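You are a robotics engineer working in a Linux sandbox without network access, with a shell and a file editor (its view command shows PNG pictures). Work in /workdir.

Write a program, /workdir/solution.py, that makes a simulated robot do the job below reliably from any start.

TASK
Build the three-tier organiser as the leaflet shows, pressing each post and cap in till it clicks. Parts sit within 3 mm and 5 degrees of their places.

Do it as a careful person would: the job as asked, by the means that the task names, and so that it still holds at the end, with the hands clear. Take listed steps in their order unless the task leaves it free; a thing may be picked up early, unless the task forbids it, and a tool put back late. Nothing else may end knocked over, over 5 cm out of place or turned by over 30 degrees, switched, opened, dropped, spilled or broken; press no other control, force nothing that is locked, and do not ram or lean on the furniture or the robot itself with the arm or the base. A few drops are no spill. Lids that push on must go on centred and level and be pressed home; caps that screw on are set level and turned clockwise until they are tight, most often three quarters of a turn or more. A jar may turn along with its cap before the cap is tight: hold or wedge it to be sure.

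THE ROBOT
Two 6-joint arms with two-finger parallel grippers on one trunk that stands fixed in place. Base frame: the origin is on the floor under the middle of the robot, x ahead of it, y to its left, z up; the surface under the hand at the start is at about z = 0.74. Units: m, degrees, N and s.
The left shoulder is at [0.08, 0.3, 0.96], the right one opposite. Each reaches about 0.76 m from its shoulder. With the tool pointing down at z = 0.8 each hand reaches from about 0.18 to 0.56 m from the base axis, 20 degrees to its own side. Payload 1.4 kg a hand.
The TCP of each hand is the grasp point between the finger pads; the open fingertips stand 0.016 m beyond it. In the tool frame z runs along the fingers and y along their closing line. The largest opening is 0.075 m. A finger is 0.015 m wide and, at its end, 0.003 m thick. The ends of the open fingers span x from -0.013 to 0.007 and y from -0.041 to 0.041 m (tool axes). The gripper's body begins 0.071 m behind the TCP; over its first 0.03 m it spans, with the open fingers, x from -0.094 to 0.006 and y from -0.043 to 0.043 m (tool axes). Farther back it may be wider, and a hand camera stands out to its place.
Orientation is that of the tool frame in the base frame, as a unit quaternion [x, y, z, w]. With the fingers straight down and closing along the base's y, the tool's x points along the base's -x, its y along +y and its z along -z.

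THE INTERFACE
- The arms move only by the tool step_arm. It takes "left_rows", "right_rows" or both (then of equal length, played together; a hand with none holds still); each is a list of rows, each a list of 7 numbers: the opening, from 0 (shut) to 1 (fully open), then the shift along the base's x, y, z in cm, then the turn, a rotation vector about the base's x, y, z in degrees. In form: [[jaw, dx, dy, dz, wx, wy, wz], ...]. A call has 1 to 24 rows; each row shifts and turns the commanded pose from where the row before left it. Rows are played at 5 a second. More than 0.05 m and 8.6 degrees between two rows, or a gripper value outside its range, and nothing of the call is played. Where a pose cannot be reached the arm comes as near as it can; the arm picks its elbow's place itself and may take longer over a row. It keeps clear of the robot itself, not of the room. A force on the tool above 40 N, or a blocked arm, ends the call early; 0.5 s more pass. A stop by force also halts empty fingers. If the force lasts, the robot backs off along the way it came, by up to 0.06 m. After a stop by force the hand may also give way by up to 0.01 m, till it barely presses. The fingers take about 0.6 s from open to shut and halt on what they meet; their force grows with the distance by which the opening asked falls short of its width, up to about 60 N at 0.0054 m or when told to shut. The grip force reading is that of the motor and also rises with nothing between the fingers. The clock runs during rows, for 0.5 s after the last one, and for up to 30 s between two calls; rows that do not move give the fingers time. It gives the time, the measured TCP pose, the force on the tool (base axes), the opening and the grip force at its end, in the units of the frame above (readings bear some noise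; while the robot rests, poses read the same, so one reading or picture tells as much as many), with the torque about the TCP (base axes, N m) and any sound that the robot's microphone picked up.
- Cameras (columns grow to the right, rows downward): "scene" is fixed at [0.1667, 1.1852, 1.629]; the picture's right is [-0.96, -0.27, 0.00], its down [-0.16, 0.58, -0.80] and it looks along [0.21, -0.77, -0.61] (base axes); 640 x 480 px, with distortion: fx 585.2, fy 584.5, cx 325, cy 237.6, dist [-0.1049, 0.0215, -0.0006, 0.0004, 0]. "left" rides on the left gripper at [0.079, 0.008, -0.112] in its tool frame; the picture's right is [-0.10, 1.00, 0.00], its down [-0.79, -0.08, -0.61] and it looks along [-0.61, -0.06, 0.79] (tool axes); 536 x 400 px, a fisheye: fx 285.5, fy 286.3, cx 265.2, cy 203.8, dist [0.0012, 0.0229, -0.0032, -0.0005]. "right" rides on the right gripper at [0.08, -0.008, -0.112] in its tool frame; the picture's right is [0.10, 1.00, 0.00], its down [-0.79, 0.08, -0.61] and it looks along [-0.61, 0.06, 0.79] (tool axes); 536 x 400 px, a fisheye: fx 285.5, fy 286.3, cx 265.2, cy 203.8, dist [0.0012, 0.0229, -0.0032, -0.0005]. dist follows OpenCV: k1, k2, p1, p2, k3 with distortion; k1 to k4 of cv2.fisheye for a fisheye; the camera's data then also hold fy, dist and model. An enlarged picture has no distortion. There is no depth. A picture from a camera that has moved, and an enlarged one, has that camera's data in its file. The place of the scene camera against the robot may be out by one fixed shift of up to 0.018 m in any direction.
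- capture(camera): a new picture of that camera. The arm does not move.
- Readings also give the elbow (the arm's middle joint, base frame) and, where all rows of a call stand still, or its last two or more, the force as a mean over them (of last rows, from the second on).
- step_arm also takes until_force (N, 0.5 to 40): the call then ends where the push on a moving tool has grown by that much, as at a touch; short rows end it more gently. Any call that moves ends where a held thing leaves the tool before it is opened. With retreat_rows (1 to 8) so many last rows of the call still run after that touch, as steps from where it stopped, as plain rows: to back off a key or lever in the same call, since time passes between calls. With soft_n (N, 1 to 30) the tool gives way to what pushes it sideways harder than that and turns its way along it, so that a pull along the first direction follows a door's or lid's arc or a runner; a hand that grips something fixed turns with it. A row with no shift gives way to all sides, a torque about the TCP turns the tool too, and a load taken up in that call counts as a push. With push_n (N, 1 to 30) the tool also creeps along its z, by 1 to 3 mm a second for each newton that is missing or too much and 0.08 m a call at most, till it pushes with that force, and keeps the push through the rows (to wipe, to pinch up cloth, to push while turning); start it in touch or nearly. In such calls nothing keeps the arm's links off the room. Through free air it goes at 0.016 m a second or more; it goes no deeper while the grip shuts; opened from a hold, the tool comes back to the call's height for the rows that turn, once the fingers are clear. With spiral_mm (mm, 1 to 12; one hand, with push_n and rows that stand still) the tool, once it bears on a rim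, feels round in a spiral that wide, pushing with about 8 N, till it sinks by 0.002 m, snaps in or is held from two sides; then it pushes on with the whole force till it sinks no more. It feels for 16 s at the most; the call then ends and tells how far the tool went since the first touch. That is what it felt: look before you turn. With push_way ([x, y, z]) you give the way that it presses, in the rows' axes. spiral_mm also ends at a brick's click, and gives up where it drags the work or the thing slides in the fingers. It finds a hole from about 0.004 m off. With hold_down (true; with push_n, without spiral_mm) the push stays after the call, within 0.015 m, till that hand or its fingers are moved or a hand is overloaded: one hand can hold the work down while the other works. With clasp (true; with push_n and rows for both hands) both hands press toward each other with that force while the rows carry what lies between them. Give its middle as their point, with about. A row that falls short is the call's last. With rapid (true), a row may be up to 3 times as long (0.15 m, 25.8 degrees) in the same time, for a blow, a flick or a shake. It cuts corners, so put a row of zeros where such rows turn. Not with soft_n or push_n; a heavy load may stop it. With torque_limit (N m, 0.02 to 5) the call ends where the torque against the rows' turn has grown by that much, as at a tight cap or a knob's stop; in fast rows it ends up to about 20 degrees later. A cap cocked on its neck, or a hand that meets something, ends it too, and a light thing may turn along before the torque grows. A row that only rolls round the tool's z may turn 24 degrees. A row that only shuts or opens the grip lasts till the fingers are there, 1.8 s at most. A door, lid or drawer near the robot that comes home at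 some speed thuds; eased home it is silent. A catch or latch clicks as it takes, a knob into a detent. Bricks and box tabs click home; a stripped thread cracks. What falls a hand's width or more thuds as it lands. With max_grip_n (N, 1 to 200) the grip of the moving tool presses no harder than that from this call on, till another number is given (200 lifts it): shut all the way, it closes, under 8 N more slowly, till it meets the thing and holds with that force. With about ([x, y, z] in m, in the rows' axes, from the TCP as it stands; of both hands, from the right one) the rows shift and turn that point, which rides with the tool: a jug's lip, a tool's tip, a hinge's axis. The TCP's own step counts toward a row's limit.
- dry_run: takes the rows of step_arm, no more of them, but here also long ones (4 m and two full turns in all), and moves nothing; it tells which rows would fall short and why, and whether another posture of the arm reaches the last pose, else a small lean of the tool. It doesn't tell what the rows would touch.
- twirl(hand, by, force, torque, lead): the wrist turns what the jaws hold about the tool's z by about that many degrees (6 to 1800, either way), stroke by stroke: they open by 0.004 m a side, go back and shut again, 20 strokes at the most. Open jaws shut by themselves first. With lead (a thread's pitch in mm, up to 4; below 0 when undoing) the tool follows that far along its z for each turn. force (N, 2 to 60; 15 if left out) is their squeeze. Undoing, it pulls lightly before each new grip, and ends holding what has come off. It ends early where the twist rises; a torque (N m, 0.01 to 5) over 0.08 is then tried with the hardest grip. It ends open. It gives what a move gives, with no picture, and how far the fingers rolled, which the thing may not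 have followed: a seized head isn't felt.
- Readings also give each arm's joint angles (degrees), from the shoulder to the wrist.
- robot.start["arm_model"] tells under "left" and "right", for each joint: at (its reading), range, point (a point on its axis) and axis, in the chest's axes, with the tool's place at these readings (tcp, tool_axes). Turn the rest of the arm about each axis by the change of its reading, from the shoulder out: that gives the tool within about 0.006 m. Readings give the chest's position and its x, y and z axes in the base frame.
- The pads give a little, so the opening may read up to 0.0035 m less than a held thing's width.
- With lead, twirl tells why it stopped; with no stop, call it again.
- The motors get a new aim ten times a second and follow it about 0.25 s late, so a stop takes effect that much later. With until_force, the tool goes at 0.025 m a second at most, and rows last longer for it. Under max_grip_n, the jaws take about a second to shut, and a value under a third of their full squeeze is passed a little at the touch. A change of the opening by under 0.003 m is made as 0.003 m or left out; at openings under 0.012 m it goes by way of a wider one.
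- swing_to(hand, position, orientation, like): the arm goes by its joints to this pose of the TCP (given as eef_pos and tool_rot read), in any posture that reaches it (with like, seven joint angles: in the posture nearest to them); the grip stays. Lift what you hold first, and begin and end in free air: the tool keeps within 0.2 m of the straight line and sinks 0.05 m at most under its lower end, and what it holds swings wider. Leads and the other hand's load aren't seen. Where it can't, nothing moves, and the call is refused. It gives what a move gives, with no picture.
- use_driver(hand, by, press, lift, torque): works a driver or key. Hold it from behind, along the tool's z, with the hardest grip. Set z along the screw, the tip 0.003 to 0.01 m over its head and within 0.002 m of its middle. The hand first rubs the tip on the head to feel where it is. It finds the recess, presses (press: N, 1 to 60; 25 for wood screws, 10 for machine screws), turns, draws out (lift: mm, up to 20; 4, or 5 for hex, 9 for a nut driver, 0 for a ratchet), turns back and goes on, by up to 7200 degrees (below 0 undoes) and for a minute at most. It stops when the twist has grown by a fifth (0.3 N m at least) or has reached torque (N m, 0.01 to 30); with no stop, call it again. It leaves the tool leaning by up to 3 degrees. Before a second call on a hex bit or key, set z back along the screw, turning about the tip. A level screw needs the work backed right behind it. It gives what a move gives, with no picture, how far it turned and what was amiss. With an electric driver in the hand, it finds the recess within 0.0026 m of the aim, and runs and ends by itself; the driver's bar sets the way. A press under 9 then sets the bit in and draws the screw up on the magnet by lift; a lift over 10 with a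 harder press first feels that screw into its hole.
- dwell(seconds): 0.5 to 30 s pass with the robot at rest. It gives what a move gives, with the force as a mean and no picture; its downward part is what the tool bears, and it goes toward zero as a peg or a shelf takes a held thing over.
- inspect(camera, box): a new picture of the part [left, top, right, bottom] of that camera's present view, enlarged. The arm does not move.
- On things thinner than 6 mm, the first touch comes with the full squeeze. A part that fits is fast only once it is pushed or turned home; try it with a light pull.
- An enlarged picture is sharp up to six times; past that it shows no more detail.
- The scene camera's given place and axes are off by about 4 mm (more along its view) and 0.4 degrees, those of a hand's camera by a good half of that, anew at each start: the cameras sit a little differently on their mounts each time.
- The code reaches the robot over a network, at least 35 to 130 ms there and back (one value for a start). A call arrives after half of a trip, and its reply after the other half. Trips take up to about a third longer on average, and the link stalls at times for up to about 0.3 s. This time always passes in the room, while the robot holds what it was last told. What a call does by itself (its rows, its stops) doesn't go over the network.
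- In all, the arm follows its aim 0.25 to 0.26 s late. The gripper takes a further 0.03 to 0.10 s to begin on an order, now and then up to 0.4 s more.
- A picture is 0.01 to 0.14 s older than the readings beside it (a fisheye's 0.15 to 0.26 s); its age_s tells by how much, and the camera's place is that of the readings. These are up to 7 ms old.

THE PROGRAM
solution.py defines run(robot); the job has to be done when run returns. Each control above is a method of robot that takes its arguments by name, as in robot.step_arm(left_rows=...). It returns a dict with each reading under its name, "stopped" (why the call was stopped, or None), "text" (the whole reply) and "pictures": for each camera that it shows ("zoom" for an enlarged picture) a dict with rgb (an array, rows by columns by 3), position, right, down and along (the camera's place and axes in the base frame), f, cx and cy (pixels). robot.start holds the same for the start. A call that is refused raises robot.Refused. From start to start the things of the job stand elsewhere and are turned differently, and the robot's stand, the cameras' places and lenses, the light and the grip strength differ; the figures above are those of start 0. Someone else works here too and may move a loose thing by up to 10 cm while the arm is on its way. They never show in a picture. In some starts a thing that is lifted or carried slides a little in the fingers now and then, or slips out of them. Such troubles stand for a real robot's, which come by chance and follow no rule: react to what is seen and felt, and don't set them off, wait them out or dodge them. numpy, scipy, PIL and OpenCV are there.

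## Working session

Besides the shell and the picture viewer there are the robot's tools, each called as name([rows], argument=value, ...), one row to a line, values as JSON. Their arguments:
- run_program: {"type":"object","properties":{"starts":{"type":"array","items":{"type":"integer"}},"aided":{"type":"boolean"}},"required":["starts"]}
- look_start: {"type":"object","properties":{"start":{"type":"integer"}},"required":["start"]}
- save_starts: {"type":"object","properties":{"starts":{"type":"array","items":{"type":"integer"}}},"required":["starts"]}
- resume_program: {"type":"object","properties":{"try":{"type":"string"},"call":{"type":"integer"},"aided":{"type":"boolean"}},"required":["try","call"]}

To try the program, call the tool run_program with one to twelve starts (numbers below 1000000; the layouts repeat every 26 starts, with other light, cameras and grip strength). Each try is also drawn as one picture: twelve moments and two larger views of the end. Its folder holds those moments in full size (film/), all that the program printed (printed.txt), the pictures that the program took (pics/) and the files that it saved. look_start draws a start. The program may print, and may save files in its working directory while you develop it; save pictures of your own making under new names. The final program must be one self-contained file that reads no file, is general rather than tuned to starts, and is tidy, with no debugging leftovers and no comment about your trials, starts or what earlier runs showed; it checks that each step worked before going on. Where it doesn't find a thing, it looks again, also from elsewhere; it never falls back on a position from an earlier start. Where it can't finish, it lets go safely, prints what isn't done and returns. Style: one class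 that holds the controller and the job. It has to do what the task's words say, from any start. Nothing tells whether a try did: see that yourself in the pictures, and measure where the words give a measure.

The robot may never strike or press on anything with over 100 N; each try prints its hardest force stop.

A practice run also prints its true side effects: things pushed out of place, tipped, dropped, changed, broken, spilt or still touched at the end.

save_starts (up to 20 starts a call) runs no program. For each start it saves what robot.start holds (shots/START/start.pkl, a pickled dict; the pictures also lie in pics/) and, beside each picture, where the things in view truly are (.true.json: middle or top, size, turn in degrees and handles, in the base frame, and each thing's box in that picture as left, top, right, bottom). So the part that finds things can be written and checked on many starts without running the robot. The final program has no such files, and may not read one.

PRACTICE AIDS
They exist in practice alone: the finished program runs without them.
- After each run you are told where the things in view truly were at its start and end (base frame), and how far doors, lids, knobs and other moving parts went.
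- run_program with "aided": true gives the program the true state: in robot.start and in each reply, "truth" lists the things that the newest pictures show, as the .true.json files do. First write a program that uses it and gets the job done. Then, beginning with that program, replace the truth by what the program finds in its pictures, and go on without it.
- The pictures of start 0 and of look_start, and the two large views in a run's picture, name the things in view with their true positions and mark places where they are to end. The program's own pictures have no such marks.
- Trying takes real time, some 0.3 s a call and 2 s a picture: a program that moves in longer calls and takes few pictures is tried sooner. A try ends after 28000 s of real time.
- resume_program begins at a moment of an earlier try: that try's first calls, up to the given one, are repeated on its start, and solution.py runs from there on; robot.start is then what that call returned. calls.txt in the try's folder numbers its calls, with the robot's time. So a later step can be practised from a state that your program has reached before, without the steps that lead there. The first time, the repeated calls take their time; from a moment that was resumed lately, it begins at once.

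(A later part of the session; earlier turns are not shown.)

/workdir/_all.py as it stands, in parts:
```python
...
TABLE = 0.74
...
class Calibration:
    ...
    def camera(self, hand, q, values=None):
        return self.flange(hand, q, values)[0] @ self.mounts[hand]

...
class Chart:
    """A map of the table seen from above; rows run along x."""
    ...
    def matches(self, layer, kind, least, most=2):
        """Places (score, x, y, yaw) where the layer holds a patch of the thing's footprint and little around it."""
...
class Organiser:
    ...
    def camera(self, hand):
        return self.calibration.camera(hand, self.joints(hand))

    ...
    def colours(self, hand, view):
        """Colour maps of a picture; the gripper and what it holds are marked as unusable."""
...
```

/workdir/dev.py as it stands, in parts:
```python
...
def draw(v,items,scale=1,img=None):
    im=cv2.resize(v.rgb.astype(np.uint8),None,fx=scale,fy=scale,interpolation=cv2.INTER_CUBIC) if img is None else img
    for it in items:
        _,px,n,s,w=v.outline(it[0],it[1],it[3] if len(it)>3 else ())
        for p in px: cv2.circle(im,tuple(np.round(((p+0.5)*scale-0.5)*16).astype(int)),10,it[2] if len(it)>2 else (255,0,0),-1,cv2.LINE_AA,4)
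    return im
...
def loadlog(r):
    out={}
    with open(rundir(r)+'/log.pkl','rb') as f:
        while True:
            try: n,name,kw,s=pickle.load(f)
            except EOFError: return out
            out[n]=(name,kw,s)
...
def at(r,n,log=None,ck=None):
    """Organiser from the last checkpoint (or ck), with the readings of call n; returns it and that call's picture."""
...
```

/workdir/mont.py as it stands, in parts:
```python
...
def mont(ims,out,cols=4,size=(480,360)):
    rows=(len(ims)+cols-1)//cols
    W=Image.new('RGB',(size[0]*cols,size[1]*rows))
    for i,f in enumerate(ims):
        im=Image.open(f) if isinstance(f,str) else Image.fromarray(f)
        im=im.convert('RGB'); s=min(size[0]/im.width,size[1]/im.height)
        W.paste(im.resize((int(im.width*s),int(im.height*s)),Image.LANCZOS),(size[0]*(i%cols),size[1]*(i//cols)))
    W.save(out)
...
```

```bash
cd /workdir && cat src/h_move.py src/i_plan.py src/j_handle.py
```

```text
    # ------------------------------------------------------------ keeping clear

    def arm_balls(self, hand, path, opening, load=None):
        """Centres (n, m, 3) and radii of balls that fill the forearm, the gripper and its load."""
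        balls = gripper_balls(hand, round(opening, 3)).copy()
        balls[:, 3] += 0.035 * np.linalg.norm(balls[:, :3] - FINGERTIP * Z, axis=1)
        if load:
            part = part_balls(load.kind)
            balls = np.vstack([balls, np.column_stack([apply(load.pose, part[:, :3]), part[:, 3]])])
        tools = self.calibration.tools(hand, path)
        centres = balls[:, :3] @ tools[:, :3, :3].transpose(0, 2, 1) + tools[:, None, :3, 3]
        places = arm_chain(hand, path)[1]
        share = np.linspace(0.4, 1, 4)[:, None]
        forearm = places[:, 2:3] + share * (places[:, 3:4] - places[:, 2:3])
        return np.concatenate([centres, forearm], 1), np.r_[balls[:, 3], [0.055] * 4]

    def room(self, centres, radii, apart_from=(), horizon=0.04):
        """How far each ball is from the nearest thing on the table, up to a horizon."""
        gaps = np.where(centres[:, 2] < TABLE + 0.3, self.clutter[Chart.cells(centres)], 1.0) - radii
        for thing in self.things:
            if thing not in apart_from:
                local = apply(inverse(thing.pose), centres)
                low, high = thing.shape.bounds()
                near = np.maximum(low - local, local - high).max(1) < radii + horizon
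                gaps[near] = np.minimum(gaps[near], thing.shape.gap(local[near]) - radii[near])
        return np.minimum(gaps, horizon)

    def clearance(self, hand, path, opening, load=None, apart_from=(), other_arm=False):
        """The least distance between the arm and the room for each joint vector."""
        centres, radii = self.arm_balls(hand, np.reshape(path, (-1, 6)), opening, load)
        count, radii = len(centres), np.tile(radii, len(centres))
        centres = centres.reshape(-1, 3)
        gaps = np.minimum(self.room(centres, radii, apart_from), centres[:, 2] - radii - TABLE)
        near = centres[:, 0] < 0.28
        gaps[near] = np.minimum(gaps[near], CHEST.gap(centres[near]) - radii[near])
        if other_arm:
            other = OTHER[hand]
            theirs, sizes = self.arm_balls(other, self.joints(other)[None], self.opening[other], self.held[other])
            gaps = np.minimum(gaps, cKDTree(theirs[0]).query(centres, distance_upper_bound=0.2)[0] - radii - 0.055)
        return gaps.reshape(count, -1).min(1)

    def route(self, hand, goal):
        """Joint vectors from where the arm is to a goal, arching over what is in the way."""
        start = self.joints(hand)
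        ends = self.clearance(hand, [start, goal], self.opening[hand], self.held[hand], other_arm=True)
        detours = [np.array([0, -back, fold, 0, 0, 0.0]) for back, fold in
                   ((0, 0), (5, 0), (10, 0), (16, 0), (16, 10), (24, 0), (28, 18), (35, 5), (0, -14), (10, -20))]
        detours += list(self.random.normal([0, -15, 0, 0, 0, 0], [18, 12, 14, 18, 18, 10], (60, 6)))
        best, best_spare = None, -1.0
        for detour in detours:
            share = 0.5 - 0.5 * np.cos(np.linspace(0, math.pi, 120))[:, None]
            path = start + share * (goal - start) + np.sin(math.pi * share) ** 0.7 * detour
            path = np.clip(path, np.minimum(LOW, np.minimum(start, goal)), np.maximum(HIGH, np.maximum(start, goal)))
            way = np.r_[0, np.cumsum(np.abs(np.diff(path, axis=0)) @ JOINT_LEVERS)]
            marks = np.linspace(0, way[-1], int(way[-1] / 0.02) + 3)
            path = np.column_stack([np.interp(marks, way, column) for column in path.T])
            need = np.minimum(0.025, np.minimum(ends[0] + 0.1 * marks, ends[1] + 0.1 * marks[::-1]) - 0.003)
            gaps = self.clearance(hand, path, self.opening[hand], self.held[hand], other_arm=True)
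            spare = np.where(gaps > np.minimum(need, 0.008), gaps - need, -1.0).min()
            if spare > best_spare:
                best, best_spare = path, spare
            if spare >= 0:
                break
        if best is None:
            raise Trouble(f"the {hand} arm has no free way")
        stride = 2 if self.held[hand] else 3
        keep = sorted({*range(2, len(best) - 2, stride), 1, len(best) - 2, len(best) - 1})
        return best[keep]

    def travel(self, hand, goal):
        if np.abs(goal - self.joints(hand)).max() > 1.0:
            self.follow(hand, self.route(hand, goal), rest=1)

    def approach(self, hand, pose):
        goal = self.calibration.solve(hand, pose[None])[0]
        if joint_room(goal) < -6:
            raise Trouble(f"the {hand} arm cannot reach there")
        self.travel(hand, goal)

    def park(self, hand):
        self.travel(hand, PARKED)

    # ------------------------------------------------------------ planning

    def reaches(self, hand, kind, poses, pressing=False):
        """For each grasp, the tool's poses at a part in any of some poses, and what each would cost."""
        grasps = np.array([grasp.pose for grasp in GRASPS[kind]])
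        turned = (np.array(poses)[:, None] @ symmetries(kind)).reshape(-1, 4, 4)
        tools = turned[None] @ grasps[:, None]
        flat = tools.reshape(-1, 4, 4)
        cost = np.full(len(flat), np.inf)
        halves = np.repeat([grasp.opening / 2 + 0.003 for grasp in GRASPS[kind]], len(turned))
        lowest = (flat[:, 2, 3] - np.abs(flat[:, 2, 1]) * halves
                  + (flat[:, 2, [0, 2]] @ np.array(GRIPPER_OUTLINE).T).min(1))
        fit = (flat[:, 2, 2] < -0.3) & (lowest > TABLE - 0.001)
        q = self.calibration.solve(hand, flat[fit])
        cost[fit] = np.maximum(strain(q), strain(self.calibration.solve(hand, frame(None, HOVER * Z) @ flat[fit])))
        if pressing:
            cost[fit] += np.maximum(-joint_room(q + wind_up(hand, q, -PRESSES[-2] * Z)), 0)
        return tools, cost.reshape(tools.shape[:2])

    def free_reach(self, hand, part, grasp, tools, costs, limit):
        """The cheapest of some tool poses that the gripper can come down to and shut at, with its cost."""
        best, best_cost = None, limit
        for index in np.argsort(costs):
            if costs[index] >= best_cost:
                break
            path = self.calibration.solve(hand, np.array([shifted(tools[index], h * Z) for h in (0, 0.02, 0.045)]))
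            centres, radii = self.arm_balls(hand, path, grasp.opening)
            centres, radii = centres.reshape(-1, 3), np.tile(radii, 3)
            shut, sizes = self.arm_balls(hand, path[:1], 0.0)
            own = part.shape.gap(apply(grasp.pose @ inverse(tools[index]), centres)) - radii
            gap = min(self.room(centres, radii, (part,), 0.01).min(), self.room(shut[0], sizes, (part,), 0.01).min(),
                      own.min() + 0.003, self.clearance(hand, path, grasp.opening, None, self.things).min() + 0.002)
            cost = costs[index] + (max(0.007 - gap, 0) / 0.004) ** 2
            if gap > 0.001 and cost < best_cost:
                best, best_cost = tools[index], cost
        return best, best_cost

    def plan(self, part, targets, building, limit=np.inf, hands=HANDS):
        """The best way to bring a part to one of some poses without setting it down; None if there is none."""
        best = None
        for hand in hands:
            picks, pick_costs = self.reaches(hand, part.kind, [part.pose])
            if np.isinf(pick_costs).all():
                continue
            places, place_costs = self.reaches(hand, part.kind, targets, building and part.kind in LENGTH)
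            own = np.array([g.cost if g.firm or not building else np.inf for g in GRASPS[part.kind]])
            own = own + np.array([part.setbacks.count((hand, g)) * 2.0 for g in GRASPS[part.kind]])
            bounds = own + pick_costs.min(1) + place_costs.min(1)
            for i in np.argsort(bounds):
                if bounds[i] >= limit:
                    break
                grasp, spare = GRASPS[part.kind][i], limit - own[i]
                pick, cost = self.free_reach(hand, part, grasp, picks[i], pick_costs[i], spare - place_costs[i].min())
                if pick is not None:
                    place, more = self.free_reach(hand, part, grasp, places[i], place_costs[i], spare - cost)
                    if place is not None:
                        limit = own[i] + cost + more
                        best = Move(hand, part, grasp, pick, place, limit)
        return best

    def on_table(self, points, margin):
        """Whether points lie within the part of the table that things were found on."""
        hull = cv2.convexHull(np.float32(self.ground))
        return all(cv2.pointPolygonTest(hull, (float(p[0]), float(p[1])), True) > margin for p in points)

    def spacing(self, kind, pose, apart_from, horizon):
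        """How far a part in some pose would be from the nearest other thing."""
        balls = part_balls(kind)
        return self.room(apply(pose, balls[:, :3]), balls[:, 3], apart_from, horizon).min()

    def free_spots(self, part, count):
        """Resting poses for a part on free stretches of the table, each with a cost for crowding."""
        spots = []
        for _ in range(12 * count):
            x, y, yaw = self.random.uniform([0.24, -0.62, 0], [0.66, 0.62, 360])
            attitude = "upright" if part.kind == "cap" and part.attitude == "upright" else "lying"
            pose = resting_pose(part.kind, attitude, x, y, yaw)
            points = apply(pose, part_balls(part.kind)[:, :3])
            if not self.on_table(points[:4] if part.kind in TRAYS else points[:2], 0.004 if part.kind in TRAYS else 0.02):
                continue
            gap = self.spacing(part.kind, pose, (part,), 0.05)
            if gap > 0.018 and site_gap(self.site, points).min() > SITE_MARGIN + 0.015:
                spots.append((pose, (0.05 - gap) * 30))
                if len(spots) == count:
                    break
        return spots

    def plan_by_stages(self, part, targets, building, limit=np.inf):
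        """The first of two moves that bring a part to one of some poses by way of the table."""
        best, start = None, part.pose
        for pose, crowding in self.free_spots(part, 90):
            first = self.plan(part, [pose], False, limit - crowding - 1.0)
            if first:
                part.pose = pose
                second = self.plan(part, targets, building, limit - crowding - first.cost)
                part.pose = start
                if second:
                    best, limit = first, first.cost + second.cost + crowding
        if best:
            best.cost = limit
        return best

    def plan_aside(self, part):
        """A move that puts a part on a free spot, best where it is easy to take again."""
        best, limit = None, np.inf
        for pose, crowding in self.free_spots(part, 60):
            awkward = crowding + 12 * min(np.linalg.norm(pose[:2, 3] - [0.42, 0.25 * side]) for side in (-1, 1))
            move = self.plan(part, [pose], False, limit - awkward)
            if move:
                best, limit = move, move.cost + awkward
        return best

    def in_the_site(self, site):
        return [thing for thing in self.things if thing.kind in LENGTH and not self.in_holder(thing)
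                and site_gap(site, apply(thing.pose, part_balls(thing.kind)[:, :3])).min() < SITE_MARGIN]

    def in_holder(self, post):
        return any(np.linalg.norm(apply(holder.pose, HOLDER_HOLES)[:, :2] - post.pose[:2, 3], axis=1).min() < 0.012
                   for holder in self.things if holder.kind == "holder") and post.attitude == "upright"

    def choose_site(self):
        """Where to build: both arms must reach all four sockets, and little should be in the way."""
        fixed = [thing for thing in self.things if thing is self.base or thing.kind in LENGTH]
        sites = [self.base.pose] + [tray_on_table("cream", x, y, yaw) for x in np.arange(0.33, 0.55, 0.012)
                                    for y in np.arange(-0.12, 0.121, 0.015) for yaw in range(0, 180, 15)]
        rated = []
        for site in sites:
            sockets = apply(site, SOCKETS)
            far = np.array([np.linalg.norm((sockets - arm_base(hand))[:, :2], axis=1).max() for hand in HANDS])
            rated.append((((np.maximum(far - 0.5, 0) / 0.035) ** 2).sum() + (site is not self.base.pose) * 1.0, site))
        best, limit = self.base.pose, np.inf
        for cost, site in sorted(rated, key=lambda pair: pair[0]):
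            if cost >= limit:
                break
            if site is not self.base.pose:
                if not self.on_table(apply(site, SOCKETS), 0.0):
                    continue
                gap = self.spacing("cream", site, fixed, 0.04)
                cost += ((0.04 - gap) / 0.02) ** 2 if gap > 0.012 else np.inf
            cost += 1.2 * len(self.in_the_site(site))
            if cost < limit:
                best, limit = site, cost
        return best

    # ------------------------------------------------------------ taking and setting down

    def close_look(self, hand, shape, pose, margin):
        low, high = shape.bounds()
        return self.zoom(hand, apply(pose, np.stack(np.meshgrid(*zip(low, high)), -1).reshape(-1, 3)), margin)

    def relocate(self, hand, part, reach):
        """Measures a loose part anew from where the hand is; False if it is not there."""
        if part.kind in TRAYS:
            return self.sight_tray(hand, [self.capture(hand)], part, reach) is not None
        view, camera = self.close_look(hand, part.shape, part.pose, reach + 0.004), self.camera(hand)
        if view is None:
            return False
        fit = Fit([view], part.shape, inverse(camera) @ part.pose, resting_prior(part.pose, reach, 10, 0.003, 1.5),
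                  reach, TINTS["cream"], self.in_the_way(hand, part))
        note("relocate", part.kind, round(fit.score, 2), round(fit.count), ((camera @ fit.pose) - part.pose)[:3, 3] * 1000)
        if fit.score < 0.55 or fit.count < 20:
            return False
        part.pose = camera @ fit.pose
        return True

    def inspect_load(self, hand, reach=0.006):
        """Measures how the held part sits in the fingers; False if it is not there."""
        part, mount = self.held[hand], self.calibration.camera_in_tool(hand)
        view = self.close_look(hand, part.shape, self.tool(hand) @ part.pose, reach)
        prior = held_prior(part.pose, [0.004, 0.001, 0.004], [1.5, 6.0, 1.5])
        if part.kind in TRAYS:
            fit = fit_tray([view], part.kind, inverse(mount) @ part.pose, prior, reach, self.in_the_way(hand, part))
        else:
            fit = Fit([view], part.shape, inverse(mount) @ part.pose, prior, reach, TINTS["cream"],
                      self.in_the_way(hand, part))
        step = mount @ fit.pose @ inverse(part.pose)
        note("load", part.kind, round(fit.score, 2), round(fit.count), step[:3, 3] * 1000, np.degrees(turn_of(step)))
        if fit.score < 0.35:
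            return False
        part.pose = mount @ fit.pose
        return True

    def pick(self, move):
        hand, part = move.hand, move.part
        self.park(OTHER[hand])
        self.set_opening(hand, move.grasp.opening)
        relative = inverse(part.pose) @ move.pick
        self.approach(hand, shifted(move.pick, HOVER * Z))
        if not self.relocate(hand, part, 0.01):
            raise Trouble(f"the {NAMES[part.kind]} is not where it was")
        self.settle(hand, shifted(part.pose @ relative, 0.03 * Z), across=0.0015, along=0.003)
        if not self.relocate(hand, part, 0.005):
            raise Trouble(f"the {NAMES[part.kind]} is not where it was")
        goal = part.pose @ relative
        self.settle(hand, shifted(goal, 0.026 * Z), across=0.0012, along=0.004)
        self.creep(hand, shifted(goal, 0.003 * Z), 0.008)
        self.glide(hand, goal, touching=True)
        note("settled", (self.tool(hand) - goal)[:3, 3] * 1000)
        width = self.set_opening(hand, 0.0)
        note("width", width, self.reading[hand + "_gripper_force"])
        self.things.remove(part)
        self.held[hand], part.pose = part, inverse(move.grasp.pose)
        self.glide(hand, shifted(self.tool(hand), HOVER * Z))
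        if not self.inspect_load(hand):
            raise Trouble(f"the {NAMES[part.kind]} is not in the fingers")

    def release(self, hand, opening):
        part = self.held[hand]
        part.pose = self.tool(hand) @ part.pose
        self.held[hand] = None
        self.set_opening(hand, opening)
        self.glide(hand, shifted(self.tool(hand), HOVER * Z))
        return part

    def lay_down(self, move):
        hand, target = move.hand, move.place @ inverse(move.grasp.pose)
        goal = target @ inverse(self.held[hand].pose)
        self.approach(hand, shifted(goal, 0.04 * Z))
        self.settle(hand, shifted(goal, 0.012 * Z), across=0.003, along=0.003)
        self.glide(hand, shifted(goal, -0.002 * Z), 0.004, touching=True)
        part = self.release(hand, move.grasp.opening)
        part.pose = target
        self.things.append(part)
        if part.kind in TRAYS:
            self.calibration.place_tray(part.kind, target)
        return self.relocate(hand, part, 0.01)
```

```bash
cd /workdir && cat src/k_build.py devtail.py x/full.py x/survey.py dev.py build.py nt.sh; ls x runs
```

```text
    # ------------------------------------------------------------ building

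    def open_seats(self, kind):
        """Poses, in the cream tray's frame, that still wait for a part of this kind."""
        seats = [frame(None, spot + SEAT_HEIGHT[kind] * Z) for spot in ([0 * Z] if kind in TRAYS else SOCKETS)]
        return [seat for seat in seats if all(apart(seat, part.pose)[0] > 0.005 for part in self.built)]

    def record(self, kind, seat):
        """Adds a part to the model of the organiser."""
        self.built.append(Thing(kind, frame(None, seat[:3, 3])))
        self.base.shape = self.base.shape.joined(SHAPES[kind], seat[:3, 3])
        self.crown = (Shape() if kind in TRAYS else self.crown).joined(SHAPES[kind], seat[:3, 3])
        self.calibration.loosen_tray("cream", 0.001, 0.4)

    def sight_base(self, hand, reach):
        return self.sight_tray(hand, [self.capture(hand)], self.base, reach) is not None

    def press(self, hand, point, clicks=1):
        """Presses down ever harder until so many clicks are heard; tells whether they were."""
        anchor, heard = self.read_joints(hand), self.clicks + clicks
        inward = unit((self.base.pose[:3, 3] - apply(self.tool(hand), point)) * [1, 1, 0])
        for force in PRESSES:
            self.lean_on(hand, anchor, force * (0.03 * inward - Z), point)
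            status(self, hand, force)
            if self.clicks >= heard:
                break
        self.lean_on(hand, self.read_joints(hand), -2.0 * Z, point)
        self.lean_on(hand, self.read_joints(hand), 0.0 * Z, point)
        return self.clicks >= heard

    def insert(self, move):
        """Brings the held part over its seat, lowers it in and presses it home."""
        hand, part = move.hand, move.part
        seat = min(self.open_seats(part.kind),
                   key=lambda s: apart(self.base.pose @ s, move.place @ inverse(move.grasp.pose))[0])
        seat = frame(spin(Z, yaw_of(inverse(self.base.pose) @ move.place @ inverse(move.grasp.pose))), seat[:3, 3])
        if part.kind in TRAYS:
            seat[:3, :3] = spin(Z, 180 * round(yaw_of(seat) / 180))
        entry = PEG if part.kind in POST_LENGTH else TOP_PEG

        def goal(height, shift=0.0):
            return shifted(self.base.pose @ seat, height * Z + shift) @ inverse(part.pose)

        if part.kind in TRAYS:
            aside = unit((goal(0) @ part.pose - goal(0))[:3, 3] * [1, 1, 0])
            aside = goal(0)[:3, 1] * np.sign(goal(0)[:3, 1] @ aside)
            self.approach(hand, goal(entry + 0.025, 0.07 * aside))
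        else:
            self.approach(hand, goal(entry + 0.028))
        if not (self.inspect_load(hand) and self.sight_base(hand, 0.008)):
            raise Trouble(f"cannot see the {NAMES[part.kind]} over its seat")
        for _ in range(3):
            self.settle(hand, goal(entry + 0.01), part.pose[:3, 3])
            if part.kind in TRAYS:
                break
            self.sight_base(hand, 0.004)
            self.inspect_load(hand, 0.003)
            if np.linalg.norm((self.tool(hand) @ part.pose - self.base.pose @ seat)[:2, 3]) < 0.0009:
                break
        audit(self, hand, part)
        self.creep(hand, goal(entry + 0.002), 0.003)
        self.settle(hand, goal(entry + 0.0005), part.pose[:3, 3], across=0.0008, along=0.003, tries=3)
        note("entry", (self.tool(hand) @ part.pose - self.base.pose @ seat)[:3, 3] * 1000)
        self.glide(hand, goal(0.0), 0.003, touching=True)
        status(self, hand, 'down')
        self.lean_on(hand, self.calibration.solve(hand, goal(0.002)[None])[0], -4.0 * Z, part.pose[:3, 3])
        height = (self.tool(hand) @ part.pose - self.base.pose @ seat)[2, 3]
        note("height", height * 1000, (self.tool(hand) @ part.pose - self.base.pose @ seat)[:2, 3] * 1000)
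        if height > 0.007:
            self.glide(hand, goal(entry + 0.02), 0.005)
            raise Trouble(f"the {NAMES[part.kind]} did not enter its seat")
        if part.kind in LENGTH and not self.press(hand, part.pose[:3, 3]):
            print("no click")
        self.release(hand, move.grasp.opening)
        self.record(part.kind, seat)

    def press_socket(self, top):
        """Presses a tray's corner home with the fingertips in the socket's mouth."""
        options = []
        for hand in HANDS:
            tools, costs = self.reaches(hand, "socket", [self.base.pose @ frame(None, top)], True)
            costs = costs + np.array([[poke.cost] for poke in GRASPS["socket"]])
            looks_in = (tools[..., :3, 0] @ self.base.pose[:3, :3] @ unit(top * [1, 1, 0]))
            costs = costs + 1.0 - looks_in
            index = np.unravel_index(costs.argmin(), costs.shape)
            options.append((costs[index], hand, inverse(self.base.pose) @ tools[index]))
        cost, hand, relative = min(options, key=lambda option: option[0])
        self.park(OTHER[hand])
        self.set_opening(hand, 0.003)
        self.approach(hand, shifted(self.base.pose @ relative, 0.03 * Z))
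        self.sight_base(hand, 0.008)
        point = apply(inverse(relative), top)
        self.settle(hand, shifted(self.base.pose @ relative, 0.01 * Z), point)
        self.sight_base(hand, 0.004)
        self.settle(hand, shifted(self.base.pose @ relative, 0.008 * Z), point)
        self.creep(hand, shifted(self.base.pose @ relative, 0.003 * Z), 0.003)
        self.glide(hand, self.base.pose @ relative, 0.003, touching=True)
        self.lean_on(hand, self.read_joints(hand), -4.0 * Z, point)
        note("poke", hand, cost, (apply(self.tool(hand), point) - apply(self.base.pose, top)) * 1000)
        clicked = self.press(hand, point)
        self.glide(hand, shifted(self.tool(hand), 0.04 * Z), 0.008)
        return clicked

    def transfer(self, move):
        note("transfer", show(self, move))
        self.pick(move)
        self.lay_down(move)

    def prepare_site(self):
        self.base = self.thing("cream")
        self.site = self.choose_site()
        note("site", self.site[:2, 3], yaw_of(self.site), len(self.in_the_site(self.site)))
        while self.in_the_site(self.site):
            moves = [move for move in map(self.plan_aside, self.in_the_site(self.site)) if move]
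            if not moves:
                break
            self.transfer(min(moves, key=lambda move: move.cost))
        while apart(self.base.pose, self.site)[0] > 0.012 or abs(wrap(yaw_of(self.base.pose) - yaw_of(self.site), 180)) > 5:
            self.transfer(self.plan(self.base, [self.site], False) or self.plan_by_stages(self.base, [self.site], False))
        self.site = self.base.pose

    def add_part(self, kind):
        targets = [self.base.pose @ seat for seat in self.open_seats(kind)]
        parts = [thing for thing in self.things if thing.kind == kind]
        moves = [move for move in (self.plan(part, targets, True) for part in parts) if move]
        move = min(moves, key=lambda m: m.cost, default=None)
        if move is None or move.cost > 5.0:
            stages = [self.plan_by_stages(part, targets, True, move.cost + 1 if move else np.inf) for part in parts]
            stage = min([m for m in stages if m], key=lambda m: m.cost, default=None)
            if stage or not move:
                return self.transfer(stage or self.plan_aside(parts[0]))
        note("add", show(self, move))
        self.pick(move)
        self.insert(move)

    def build(self):
        if self.base is None:
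            for hand in HANDS:
                self.set_opening(hand, 0.03)
                self.find_fingers(hand)
            self.survey()
            checkpoint(self, "surveyed")
        if not self.built:
            self.prepare_site()
        for kind in SEAT_HEIGHT:
            while self.open_seats(kind):
                checkpoint(self, kind)
                self.add_part(kind)
                if kind in TRAYS and not self.open_seats(kind):
                    for socket in SOCKETS[[0, 2, 1, 3]]:
                        note(self.press_socket(socket + (SEAT_HEIGHT[kind] + TRAY_HEIGHT) * Z))
        for hand in HANDS:
            self.park(hand)


# ================= development harness (not part of the final program)
import pickle, os, time, traceback, json
np.set_printoptions(precision=2, suppress=True, linewidth=170)
KIND={'small cream tray':'cream','small green tray':'green','small blue tray':'blue','long post':'long','short post':'short','post cap':'cap','post holder':'holder'}
def note(*a):
    with open('notes.txt','a') as f: print(*a,file=f)
def strip(r):
    r=dict(r); r['pictures']={k:{a:b for a,b in p.items() if a!='rgb'} for k,p in r.get('pictures',{}).items()}; return r
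class Recorder:
    def __init__(self, robot, n=0):
        self.robot, self.start, self.Refused, self.n = robot, robot.start, robot.Refused, n
        self.file=open('log.pkl','wb'); self.truth=robot.start.get('truth'); self.wait=0
        self.put('start',{},robot.start)
    def put(self,name,kw,r):
        s=strip(r)
        for k,p in r.get('pictures',{}).items(): s['pictures'][k]['png']=cv2.imencode('.png',np.ascontiguousarray(p['rgb']),[cv2.IMWRITE_PNG_COMPRESSION,1])[1]
        pickle.dump((self.n,name,kw,s),self.file); self.file.flush()
    def __getattr__(self,name):
        def call(**kw):
            t=time.time(); r=getattr(self.robot,name)(**kw); self.n+=1; self.wait+=time.time()-t
            if r.get('truth'): self.truth=r['truth']
            self.put(name,kw,r); return r
        return call
def checkpoint(o,label):
    if not isinstance(o.robot,Recorder): return
    d={k:v for k,v in o.__dict__.items() if k!='robot'}; d['reading']=strip(d['reading'])
    d['lens']={h:lean(v) for h,v in d['lens'].items()}
    class P(pickle.Pickler):
        def reducer_override(s,obj):
            if type(obj).__name__ in ('Thing','Shape','View','Calibration','Move','Grasp','Friction'): return (dict,({'__cls':type(obj).__name__},),None,None,iter(obj.__dict__.items()))
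            return NotImplemented
    with open(f'ck_{o.robot.n:04d}.pkl','wb') as f: P(f).dump(d)
    note(f'[ck {o.robot.n} t={o.reading["clock"]:.0f}]',label)
def lean(v):
    w=View.__new__(View); w.__dict__={k:x for k,x in v.__dict__.items() if k not in('rgb','tone','usable')}; return w
def revive(x,memo):
    if id(x) in memo: return memo[id(x)]
    if isinstance(x,dict):
        if '__cls' in x:
            c=globals()[x['__cls']]; o=memo[id(x)]=c.__new__(c); o.__dict__={k:revive(v,memo) for k,v in x.items() if k!='__cls'}; return o
        return {k:revive(v,memo) for k,v in x.items()}
    if isinstance(x,(list,tuple)): return type(x)(revive(v,memo) for v in x)
    return x
def restore(o,path):
    raw=pickle.load(open(path,'rb')); o.__dict__.update(revive(raw,{}))
    for t in o.things+[t for t in o.held.values() if t]:
        if t is not o.base: t.shape=SHAPES[t.kind]
def begin(robot):
    """Organiser, restored from /workdir/resume.txt when this is a resumed try."""
    if robot.start['clock']>0:
        path=open('/workdir/resume.txt').read().strip(); o=Organiser.__new__(Organiser)
        o.robot=Recorder(robot,int(path[-8:-4])); restore(o,path); o.reading.update({k:v for k,v in robot.start.items() if k!='pictures'}); return o,True
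    return Organiser(Recorder(robot)),False
def layout_truth():
    s=int(os.getcwd().split('start')[-1].split('_')[0])%26; out={}
    for c in ('scene','left','right'):
        for t in json.load(open(f'/workdir/shots/{s}/pics/000_{c}.true.json'))['things']: out[(t['name'],tuple(t['centre']))]=t
    return list(out.values())
def compare(o,truth):
    left=list(o.things); line=[]
    for t in truth:
        k=KIND.get(t['name'])
        if not k: continue
        c=np.array(t['centre']); m=min([x for x in left if x.kind==k],key=lambda x:np.linalg.norm(x.middle[:2]-c[:2]),default=None)
        if m is None or np.linalg.norm(m.middle[:2]-c[:2])>0.03: line.append(f'MISSING {k}{c}'); continue
        left.remove(m); e=np.linalg.norm(m.middle[:2]-c[:2])*1000
        ax=spin(Z,t['yaw'])@spin(Y,t['tilt'])
        a=angle_between(ax[:,2],m.pose[:3,2]) if k in LENGTH else abs(wrap(yaw_of(m.pose)-t['yaw'],180))
        line.append(f'{k[0:2]}{e:.0f}'+(f'/ANGLE{a:.0f}' if a>5 else ''))
    print(' '.join(line),'| extra:',[(x.kind,x.attitude,x.middle[:2].round(2).tolist()) for x in left])
def status(o,hand,label=''):
    T,pl,ax=arm_chain(hand,o.read_joints(hand)); F=np.array(o.reading[hand+'_force']); M=np.array(o.reading[hand+'_moment'])
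    tau=(np.cross(ax[0],T[0,:3,3]-pl[0])@F)+ax[0]@M
    extra=[l for l in o.reading['text'].split('\n') if not l.startswith(('left','right','chest','clock'))]
    note(label,'p',(o.tool(hand)[:3,3]*1000).round(1),'F',F,*extra)
def show(o,m):
    if not m: return 'none'
    g=m.grasp; up=inverse(g.pose)[:3,2]
    return f'{m.part.kind} {m.hand} cost {m.cost:.1f} beta {np.degrees(np.arctan2(up[0],-up[2])):.0f} pick {o.calibration.solve(m.hand,m.pick[None])[0].round()} place {o.calibration.solve(m.hand,m.place[None])[0].round()}'
def audit(o,hand,part):
    """estimated against true place of the held part, relative to the cream tray (aided runs)"""
    T=o.robot.__dict__.get('truth')
    if not T: return
    T=T['things'] if isinstance(T,dict) else T
    est=apply(o.tool(hand)@part.pose,(LENGTH.get(part.kind,0.03)/2)*Z)-apply(o.base.pose,0.011*Z)
    c=[t for t in T if KIND.get(t['name'])=='cream']; p=[t for t in T if KIND.get(t['name'])==part.kind]
    if not c or not p: return
    rel=[(np.array(t['centre'])-c[0]['centre'],t) for t in p]; r,t=min(rel,key=lambda x:np.linalg.norm(x[0]-est))
    note('audit true-est',((r-est)*1000).round(1),'tilt',t['tilt'])
def run(robot):
    o,_=begin(robot)
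    for k,v in dict(crown=SHAPES['cream'],site=None).items():
        if not hasattr(o,k): setattr(o,k,v)
    if o.base is None and o.things: o.base=o.thing('cream')
    try: o.build()
    finally: print('real',o.robot.wait)
def run(robot):
    o,_=begin(robot); t=time.time()
    for hand in HANDS:
        o.set_opening(hand,0.03); print(hand,o.find_fingers(hand),o.calibration.finger_shift[hand]*1000)
    o.survey()
    checkpoint(o,'surveyed')
    compare(o,layout_truth()); print(o.sightings,time.time()-t,o.robot.wait)
import glob,pickle,json,time,sys,os
_src=''.join(open(_f).read() for _f in sorted(glob.glob('/workdir/src/*.py')))+open('/workdir/devtail.py').read()
open('/workdir/_all.py','w').write(_src);exec(compile(_src,'/workdir/_all.py','exec'))
from mont import mont
def draw(v,items,scale=1,img=None):
    im=cv2.resize(v.rgb.astype(np.uint8),None,fx=scale,fy=scale,interpolation=cv2.INTER_CUBIC) if img is None else img
    for it in items:
        _,px,n,s,w=v.outline(it[0],it[1],it[3] if len(it)>3 else ())
        for p in px: cv2.circle(im,tuple(np.round(((p+0.5)*scale-0.5)*16).astype(int)),10,it[2] if len(it)>2 else (255,0,0),-1,cv2.LINE_AA,4)
    return im
def true_pose(t):
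    k=KIND[t['name']]
    R=spin(Z,t['yaw'])@spin(Y,t['tilt'])
    off={'cream':0.011,'green':0.015,'blue':0.015,'long':0.053,'short':0.0405,'cap':0.0135,'holder':0.0105}[k]
    return k,frame(R,np.array(t['centre'])-R@Z*off)
def loadpic(f):
    j=json.load(open(f[:-4]+'.json')); j['rgb']=cv2.imread(f)[:,:,::-1]; return View(j)
def rundir(r): return glob.glob(f'/workdir/runs/{int(r):03d}_*')[0]
def loadlog(r):
    out={}
    with open(rundir(r)+'/log.pkl','rb') as f:
        while True:
            try: n,name,kw,s=pickle.load(f)
            except EOFError: return out
            out[n]=(name,kw,s)
def decoded(s):
    s=dict(s); s['pictures']={k:{**p,'rgb':cv2.imdecode(p['png'],1)} for k,p in s['pictures'].items()}; return s
class Ended(BaseException): pass
class Replay:
    """Gives back the logged replies, as long as the same calls are made."""
    class Refused(Exception): pass
    def __init__(self,r,n=None):
        self.log=loadlog(r); self.n=min(self.log) if n is None else n; self.start=decoded(self.log[self.n][2])
    def __getattr__(self,name):
        def call(**kw):
            self.n+=1
            if self.n not in self.log or self.log[self.n][0]!=name: raise Ended(self.n,name)
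            return decoded(self.log[self.n][2])
        return call
def note(*a): pass
def replay(r,n=None):
    if n is None: return Organiser(Replay(r))
    o=Organiser.__new__(Organiser); o.robot=Replay(r,n); restore(o,rundir(r)+f'/ck_{n:04d}.pkl'); return o
def at(r,n,log=None,ck=None):
    """Organiser from the last checkpoint (or ck), with the readings of call n; returns it and that call's picture."""
    log=log or loadlog(r)
    cks=sorted(glob.glob(rundir(r)+'/ck_*.pkl')); early=[c for c in cks if int(c[-8:-4])<=n]
    o=Organiser.__new__(Organiser); restore(o,ck or (early[-1] if early else cks[0])); o.robot=None
    for i in sorted(log):
        if i<=n: o.reading.update({k:v for k,v in log[i][2].items() if k!='pictures'})
    p=decoded(log[n][2])['pictures']
    return o,(View(list(p.values())[0]) if p else None)
import glob,sys
s=''.join(open(f).read() for f in sorted(glob.glob('/workdir/src/*.py')))
if len(sys.argv)>1: s+=open('/workdir/devtail.py').read()+'\n'+open(sys.argv[1]).read()
open('/workdir/solution.py','w').write(s); compile(s,'solution.py','exec')
#!/bin/bash
d=$(ls -d /workdir/runs/$(printf %03d $1)_*)
grep -v -E "^(relocate|sight|load|settled|width|down|[0-9]+\.0 .*\]$)" $d/notes.txt | cut -c1-140 | tail -${2:-70}; echo ...; tail -${3:-6} $d/notes.txt
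runs:
003_start19
004_start19
005_start19
006_start19
007_start0
008_start0
009_start0
010_start0
011_start0
012_start0
013_start0
014_start1

x:
e.py
full.py
survey.py
```

```bash
cd /workdir && cat t8.py truth.py mont.py; python3 truth.py | cut -c1-260 | head -30
```

```text
from dev import *
r=int(sys.argv[1]); log=loadlog(r); ims=[]
end=int(sorted(glob.glob(rundir(r)+'/ck_*.pkl'))[0][-8:-4])
for n,(name,kw,_) in log.items():
    if name=='capture' and n<=end and kw['camera'] in sys.argv[2:]:
        o,v=at(r,n,log); h=kw['camera']; into=inverse(o.camera(h))
        im=draw(v,[(t.shape,into@t.pose) for t in o.things]); cv2.putText(im,f'{n}',(5,30),0,0.8,(255,255,0),2); ims.append(im)
print([(t.kind,t.middle[:2].round(2).tolist()) for t in o.things])
mont(ims,'pics/a.png',3,(536,400))
import json,glob,pickle
def things(s):
    out={}
    for c in ('scene','left','right'):
        for t in json.load(open(f'shots/{s}/pics/000_{c}.true.json'))['things']:
            out[(t['name'],tuple(t['centre']))]=t
    return list(out.values())
if __name__=='__main__':
  for s in range(26):
    T=things(s)
    d=pickle.load(open(f'shots/{s}/start.pkl','rb'))
    print('--',s,d['chest position'],d['left_eef_pos'],d['right_eef_pos'])
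    by={}
    for t in T: by.setdefault(t['name'],[]).append(t)
    for n in sorted(by):
        if n=='long post':
            print('  LP',len(by[n]),set((t['tilt'],t['centre'][2]) for t in by[n]));continue
        print('  ',n.replace('small ','').replace('post ',''),' '.join(f"({t['centre'][0]:.2f},{t['centre'][1]:.2f},y{t['yaw']:.0f}"+(f",t{t['tilt']}" if t['tilt'] not in (0,89) else '')+")" for t in by[n]),end=';')
    print()
import sys,glob
from PIL import Image
def mont(ims,out,cols=4,size=(480,360)):
    rows=(len(ims)+cols-1)//cols
    W=Image.new('RGB',(size[0]*cols,size[1]*rows))
    for i,f in enumerate(ims):
        im=Image.open(f) if isinstance(f,str) else Image.fromarray(f)
        im=im.convert('RGB'); s=min(size[0]/im.width,size[1]/im.height)
        W.paste(im.resize((int(im.width*s),int(im.height*s)),Image.LANCZOS),(size[0]*(i%cols),size[1]*(i//cols)))
    W.save(out)
if __name__=='__main__':
    mont(sys.argv[4:],sys.argv[1],int(sys.argv[2]),(int(sys.argv[3]),int(sys.argv[3])*3//4))
-- 0 [0.0001, 0.0, 0.9599] [0.2573, 0.3019, 0.9648] [0.3057, -0.3808, 0.962]
  LP 4 {(0, 0.8)}
   cap (0.26,0.31,y23) (0.36,0.52,y9) (0.44,-0.09,y114) (0.25,-0.35,y129);   holder (0.35,0.32,y-95);   short post (0.30,0.06,y-153) (0.27,-0.25,y-72) (0.59,-0.14,y130) (0.60,-0.21,y-145);   blue tray (0.47,-0.40,y102);   cream tray (0.50,0.05,y158);   green t
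-- 1 [0.0, 0.0001, 0.9601] [0.2872, 0.1733, 1.0205] [0.2868, -0.4262, 1.0052]
  LP 4 {(0, 0.8)}
   cap (0.39,0.10,y-104) (0.35,0.32,y-162) (0.39,-0.40,y167) (0.50,-0.22,y-2);   holder (0.33,-0.37,y-90);   short post (0.61,-0.22,y78) (0.41,-0.50,y143) (0.27,-0.26,y64) (0.35,-0.15,y-144);   blue tray (0.55,-0.38,y-89);   cream tray (0.53,0.00,y177);   gree
-- 2 [-0.0001, 0.0, 0.9599] [0.3035, 0.2536, 1.0297] [0.3003, -0.3991, 0.9621]
  LP 4 {(0, 0.8)}
   cap (0.34,0.39,y15) (0.56,0.43,y134) (0.65,-0.06,y-169) (0.35,-0.14,y-31);   holder (0.43,-0.27,y-90);   short post (0.38,-0.04,y-66) (0.47,-0.44,y8) (0.35,-0.35,y-66) (0.69,0.02,y-121);   blue tray (0.56,-0.24,y-85);   cream tray (0.54,0.08,y8);   green tr
-- 3 [0.0002, 0.0, 0.96] [0.3365, 0.21, 0.9665] [0.2842, -0.4348, 1.0008]
  LP 4 {(0, 0.8)}
   cap (0.44,0.50,y19) (0.38,0.24,y93) (0.51,-0.09,y105) (0.57,-0.21,y119);   holder (0.46,0.24,y-86);   short post (0.35,0.07,y7) (0.47,-0.02,y-132) (0.39,-0.11,y-38) (0.57,-0.29,y91);   blue tray (0.67,-0.44,y10);   cream tray (0.65,-0.05,y116);   green tray
-- 4 [-0.0002, 0.0001, 0.96] [0.3241, 0.0959, 0.9656] [0.2575, -0.4723, 0.9636]
  LP 4 {(0, 0.8)}
   cap (0.47,0.32,y98) (0.59,-0.02,y58) (0.31,-0.36,y-105) (0.31,-0.51,y-47);   holder (0.38,0.22,y-83);   short post (0.32,-0.58,y69) (0.46,-0.61,y54) (0.64,-0.15,y-165) (0.43,-0.35,y82);   blue tray (0.58,-0.35,y-19);   cream tray (0.47,-0.13,y-86);   green 
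-- 5 [0.0001, 0.0002, 0.96] [0.3118, 0.24, 0.9857] [0.3008, -0.395, 0.9629]
  LP 4 {(0, 0.8)}
   cap (0.43,0.53,y30,t180) (0.46,0.41,y-83) (0.47,-0.15,y-14) (0.38,-0.13,y-49);   holder (0.38,-0.32,y-90);   short post (0.32,-0.04,y-111) (0.43,-0.37,y-22) (0.58,-0.20,y-68) (0.32,-0.46,y164);   blue tray (0.73,-0.20,y101);   cream tray (0.48,0.04,y-51);  
-- 6 [0.0, 0.0001, 0.9602] [0.295, 0.1599, 0.9871] [0.3109, -0.1082, 0.9682]
  LP 4 {(0, 0.8)}
   cap (0.48,0.41,y3) (0.45,0.27,y-143) (0.50,-0.29,y58) (0.40,0.01,y139);   holder (0.35,0.23,y-85);   short post (0.42,-0.15,y-5) (0.37,-0.54,y89) (0.54,-0.16,y-11) (0.49,0.00,y127);   blue tray (0.58,-0.43,y-94);   cream tray (0.68,0.01,y161);   green tray 
-- 7 [0.0003, 0.0001, 0.96] [0.3395, 0.2022, 0.9661] [0.2668, -0.4542, 0.964]
  LP 4 {(0, 0.8)}
   cap (0.33,0.22,y-47) (0.44,0.40,y-56) (0.31,-0.43,y36) (0.31,-0.52,y-78);   holder (0.38,0.18,y-90);   short post (0.36,-0.64,y52) (0.34,-0.10,y-146) (0.32,-0.32,y79) (0.48,-0.58,y-29);   blue tray (0.63,-0.37,y-66);   cream tray (0.52,-0.12,y-128);   green
-- 8 [0.0, 0.0001, 0.9599] [0.2998, 0.1529, 0.989] [0.2707, -0.4531, 1.0179]
  LP 4 {(0, 0.8)}
   cap (0.36,0.27,y18) (0.29,0.04,y-20) (0.38,-0.55,y85) (0.28,-0.60,y154);   holder (0.29,0.22,y-93);   short post (0.37,-0.03,y-4) (0.26,-0.32,y-101) (0.35,-0.16,y-119) (0.26,-0.41,y98);   blue tray (0.53,-0.48,y39);   cream tray (0.53,-0.05,y-69);   green t
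-- 9 [-0.0001, 0.0001, 0.96] [0.2577, 0.4709, 1.0044] [0.2692, -0.4565, 0.964]
  LP 4 {(0, 0.8)}
   cap (0.60,0.36,y-67) (0.49,0.21,y100) (0.56,-0.20,y3) (0.36,-0.32,y24);   holder (0.43,-0.32,y-90);   short post (0.38,-0.02,y63) (0.40,-0.57,y-32) (0.57,-0.28,y78) (0.55,-0.44,y172);   blue tray (0.68,-0.31,y90);   cream tray (0.57,-0.05,y111);   green tra
```

```bash
cd /workdir && cat > t9.py <<'EOF'
from dev import *
r=int(sys.argv[1]); log=loadlog(r); ims=[]
for n in map(int,sys.argv[2:]):
    o,v=at(r,n,log); h=log[n][1]['camera']
    rows, columns = np.mgrid[:v.height, :v.width]
    v.usable[np.hypot(columns - v.centre[0], rows - v.centre[1]) > 1.08 * v.focal[0]] = 0
    maps=o.colours(h,v); cam=o.camera(h)
    ch=Chart(v,cam,TABLE+0.018)
    m=ch.matches(ch.draw(maps['holder']),'holder',0.1)
    print(n,np.array(m))
    ims+=[v.rgb.astype(np.uint8),(np.dstack([maps['holder'],maps['cream'],maps['white']])*255).astype(np.uint8)]
mont(ims,'pics/a.png',4,(450,336))
EOF
python3 t9.py 14 71 82 104 93; python3 -c "
from dev import *
log=loadlog(14); print([(n,kw['camera']) for n,(name,kw,_) in log.items() if name=='capture'][:24])"
```

```text
71 [[ 0.6   0.33 -0.37 90.  ]
 [ 0.49  0.33 -0.29 90.  ]]
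82 [[ 0.29  0.28  0.22 96.  ]
 [ 0.28  0.55  0.31 18.  ]]
104 [[ 0.4   0.28  0.22 90.  ]
 [ 0.31  0.28  0.3  96.  ]]
93 [[  0.15   0.75   0.47 156.  ]
 [  0.14   0.83   0.44 156.  ]]
[(8, 'right'), (14, 'right'), (19, 'right'), (24, 'right'), (30, 'right'), (40, 'right'), (45, 'right'), (49, 'right'), (55, 'right'), (62, 'left'), (64, 'left'), (67, 'left'), (69, 'left'), (71, 'left'), (82, 'left'), (92, 'left'), (96, 'left'), (104, 'left'), (161, 'right'), (164, 'right'), (180, 'right')]
```

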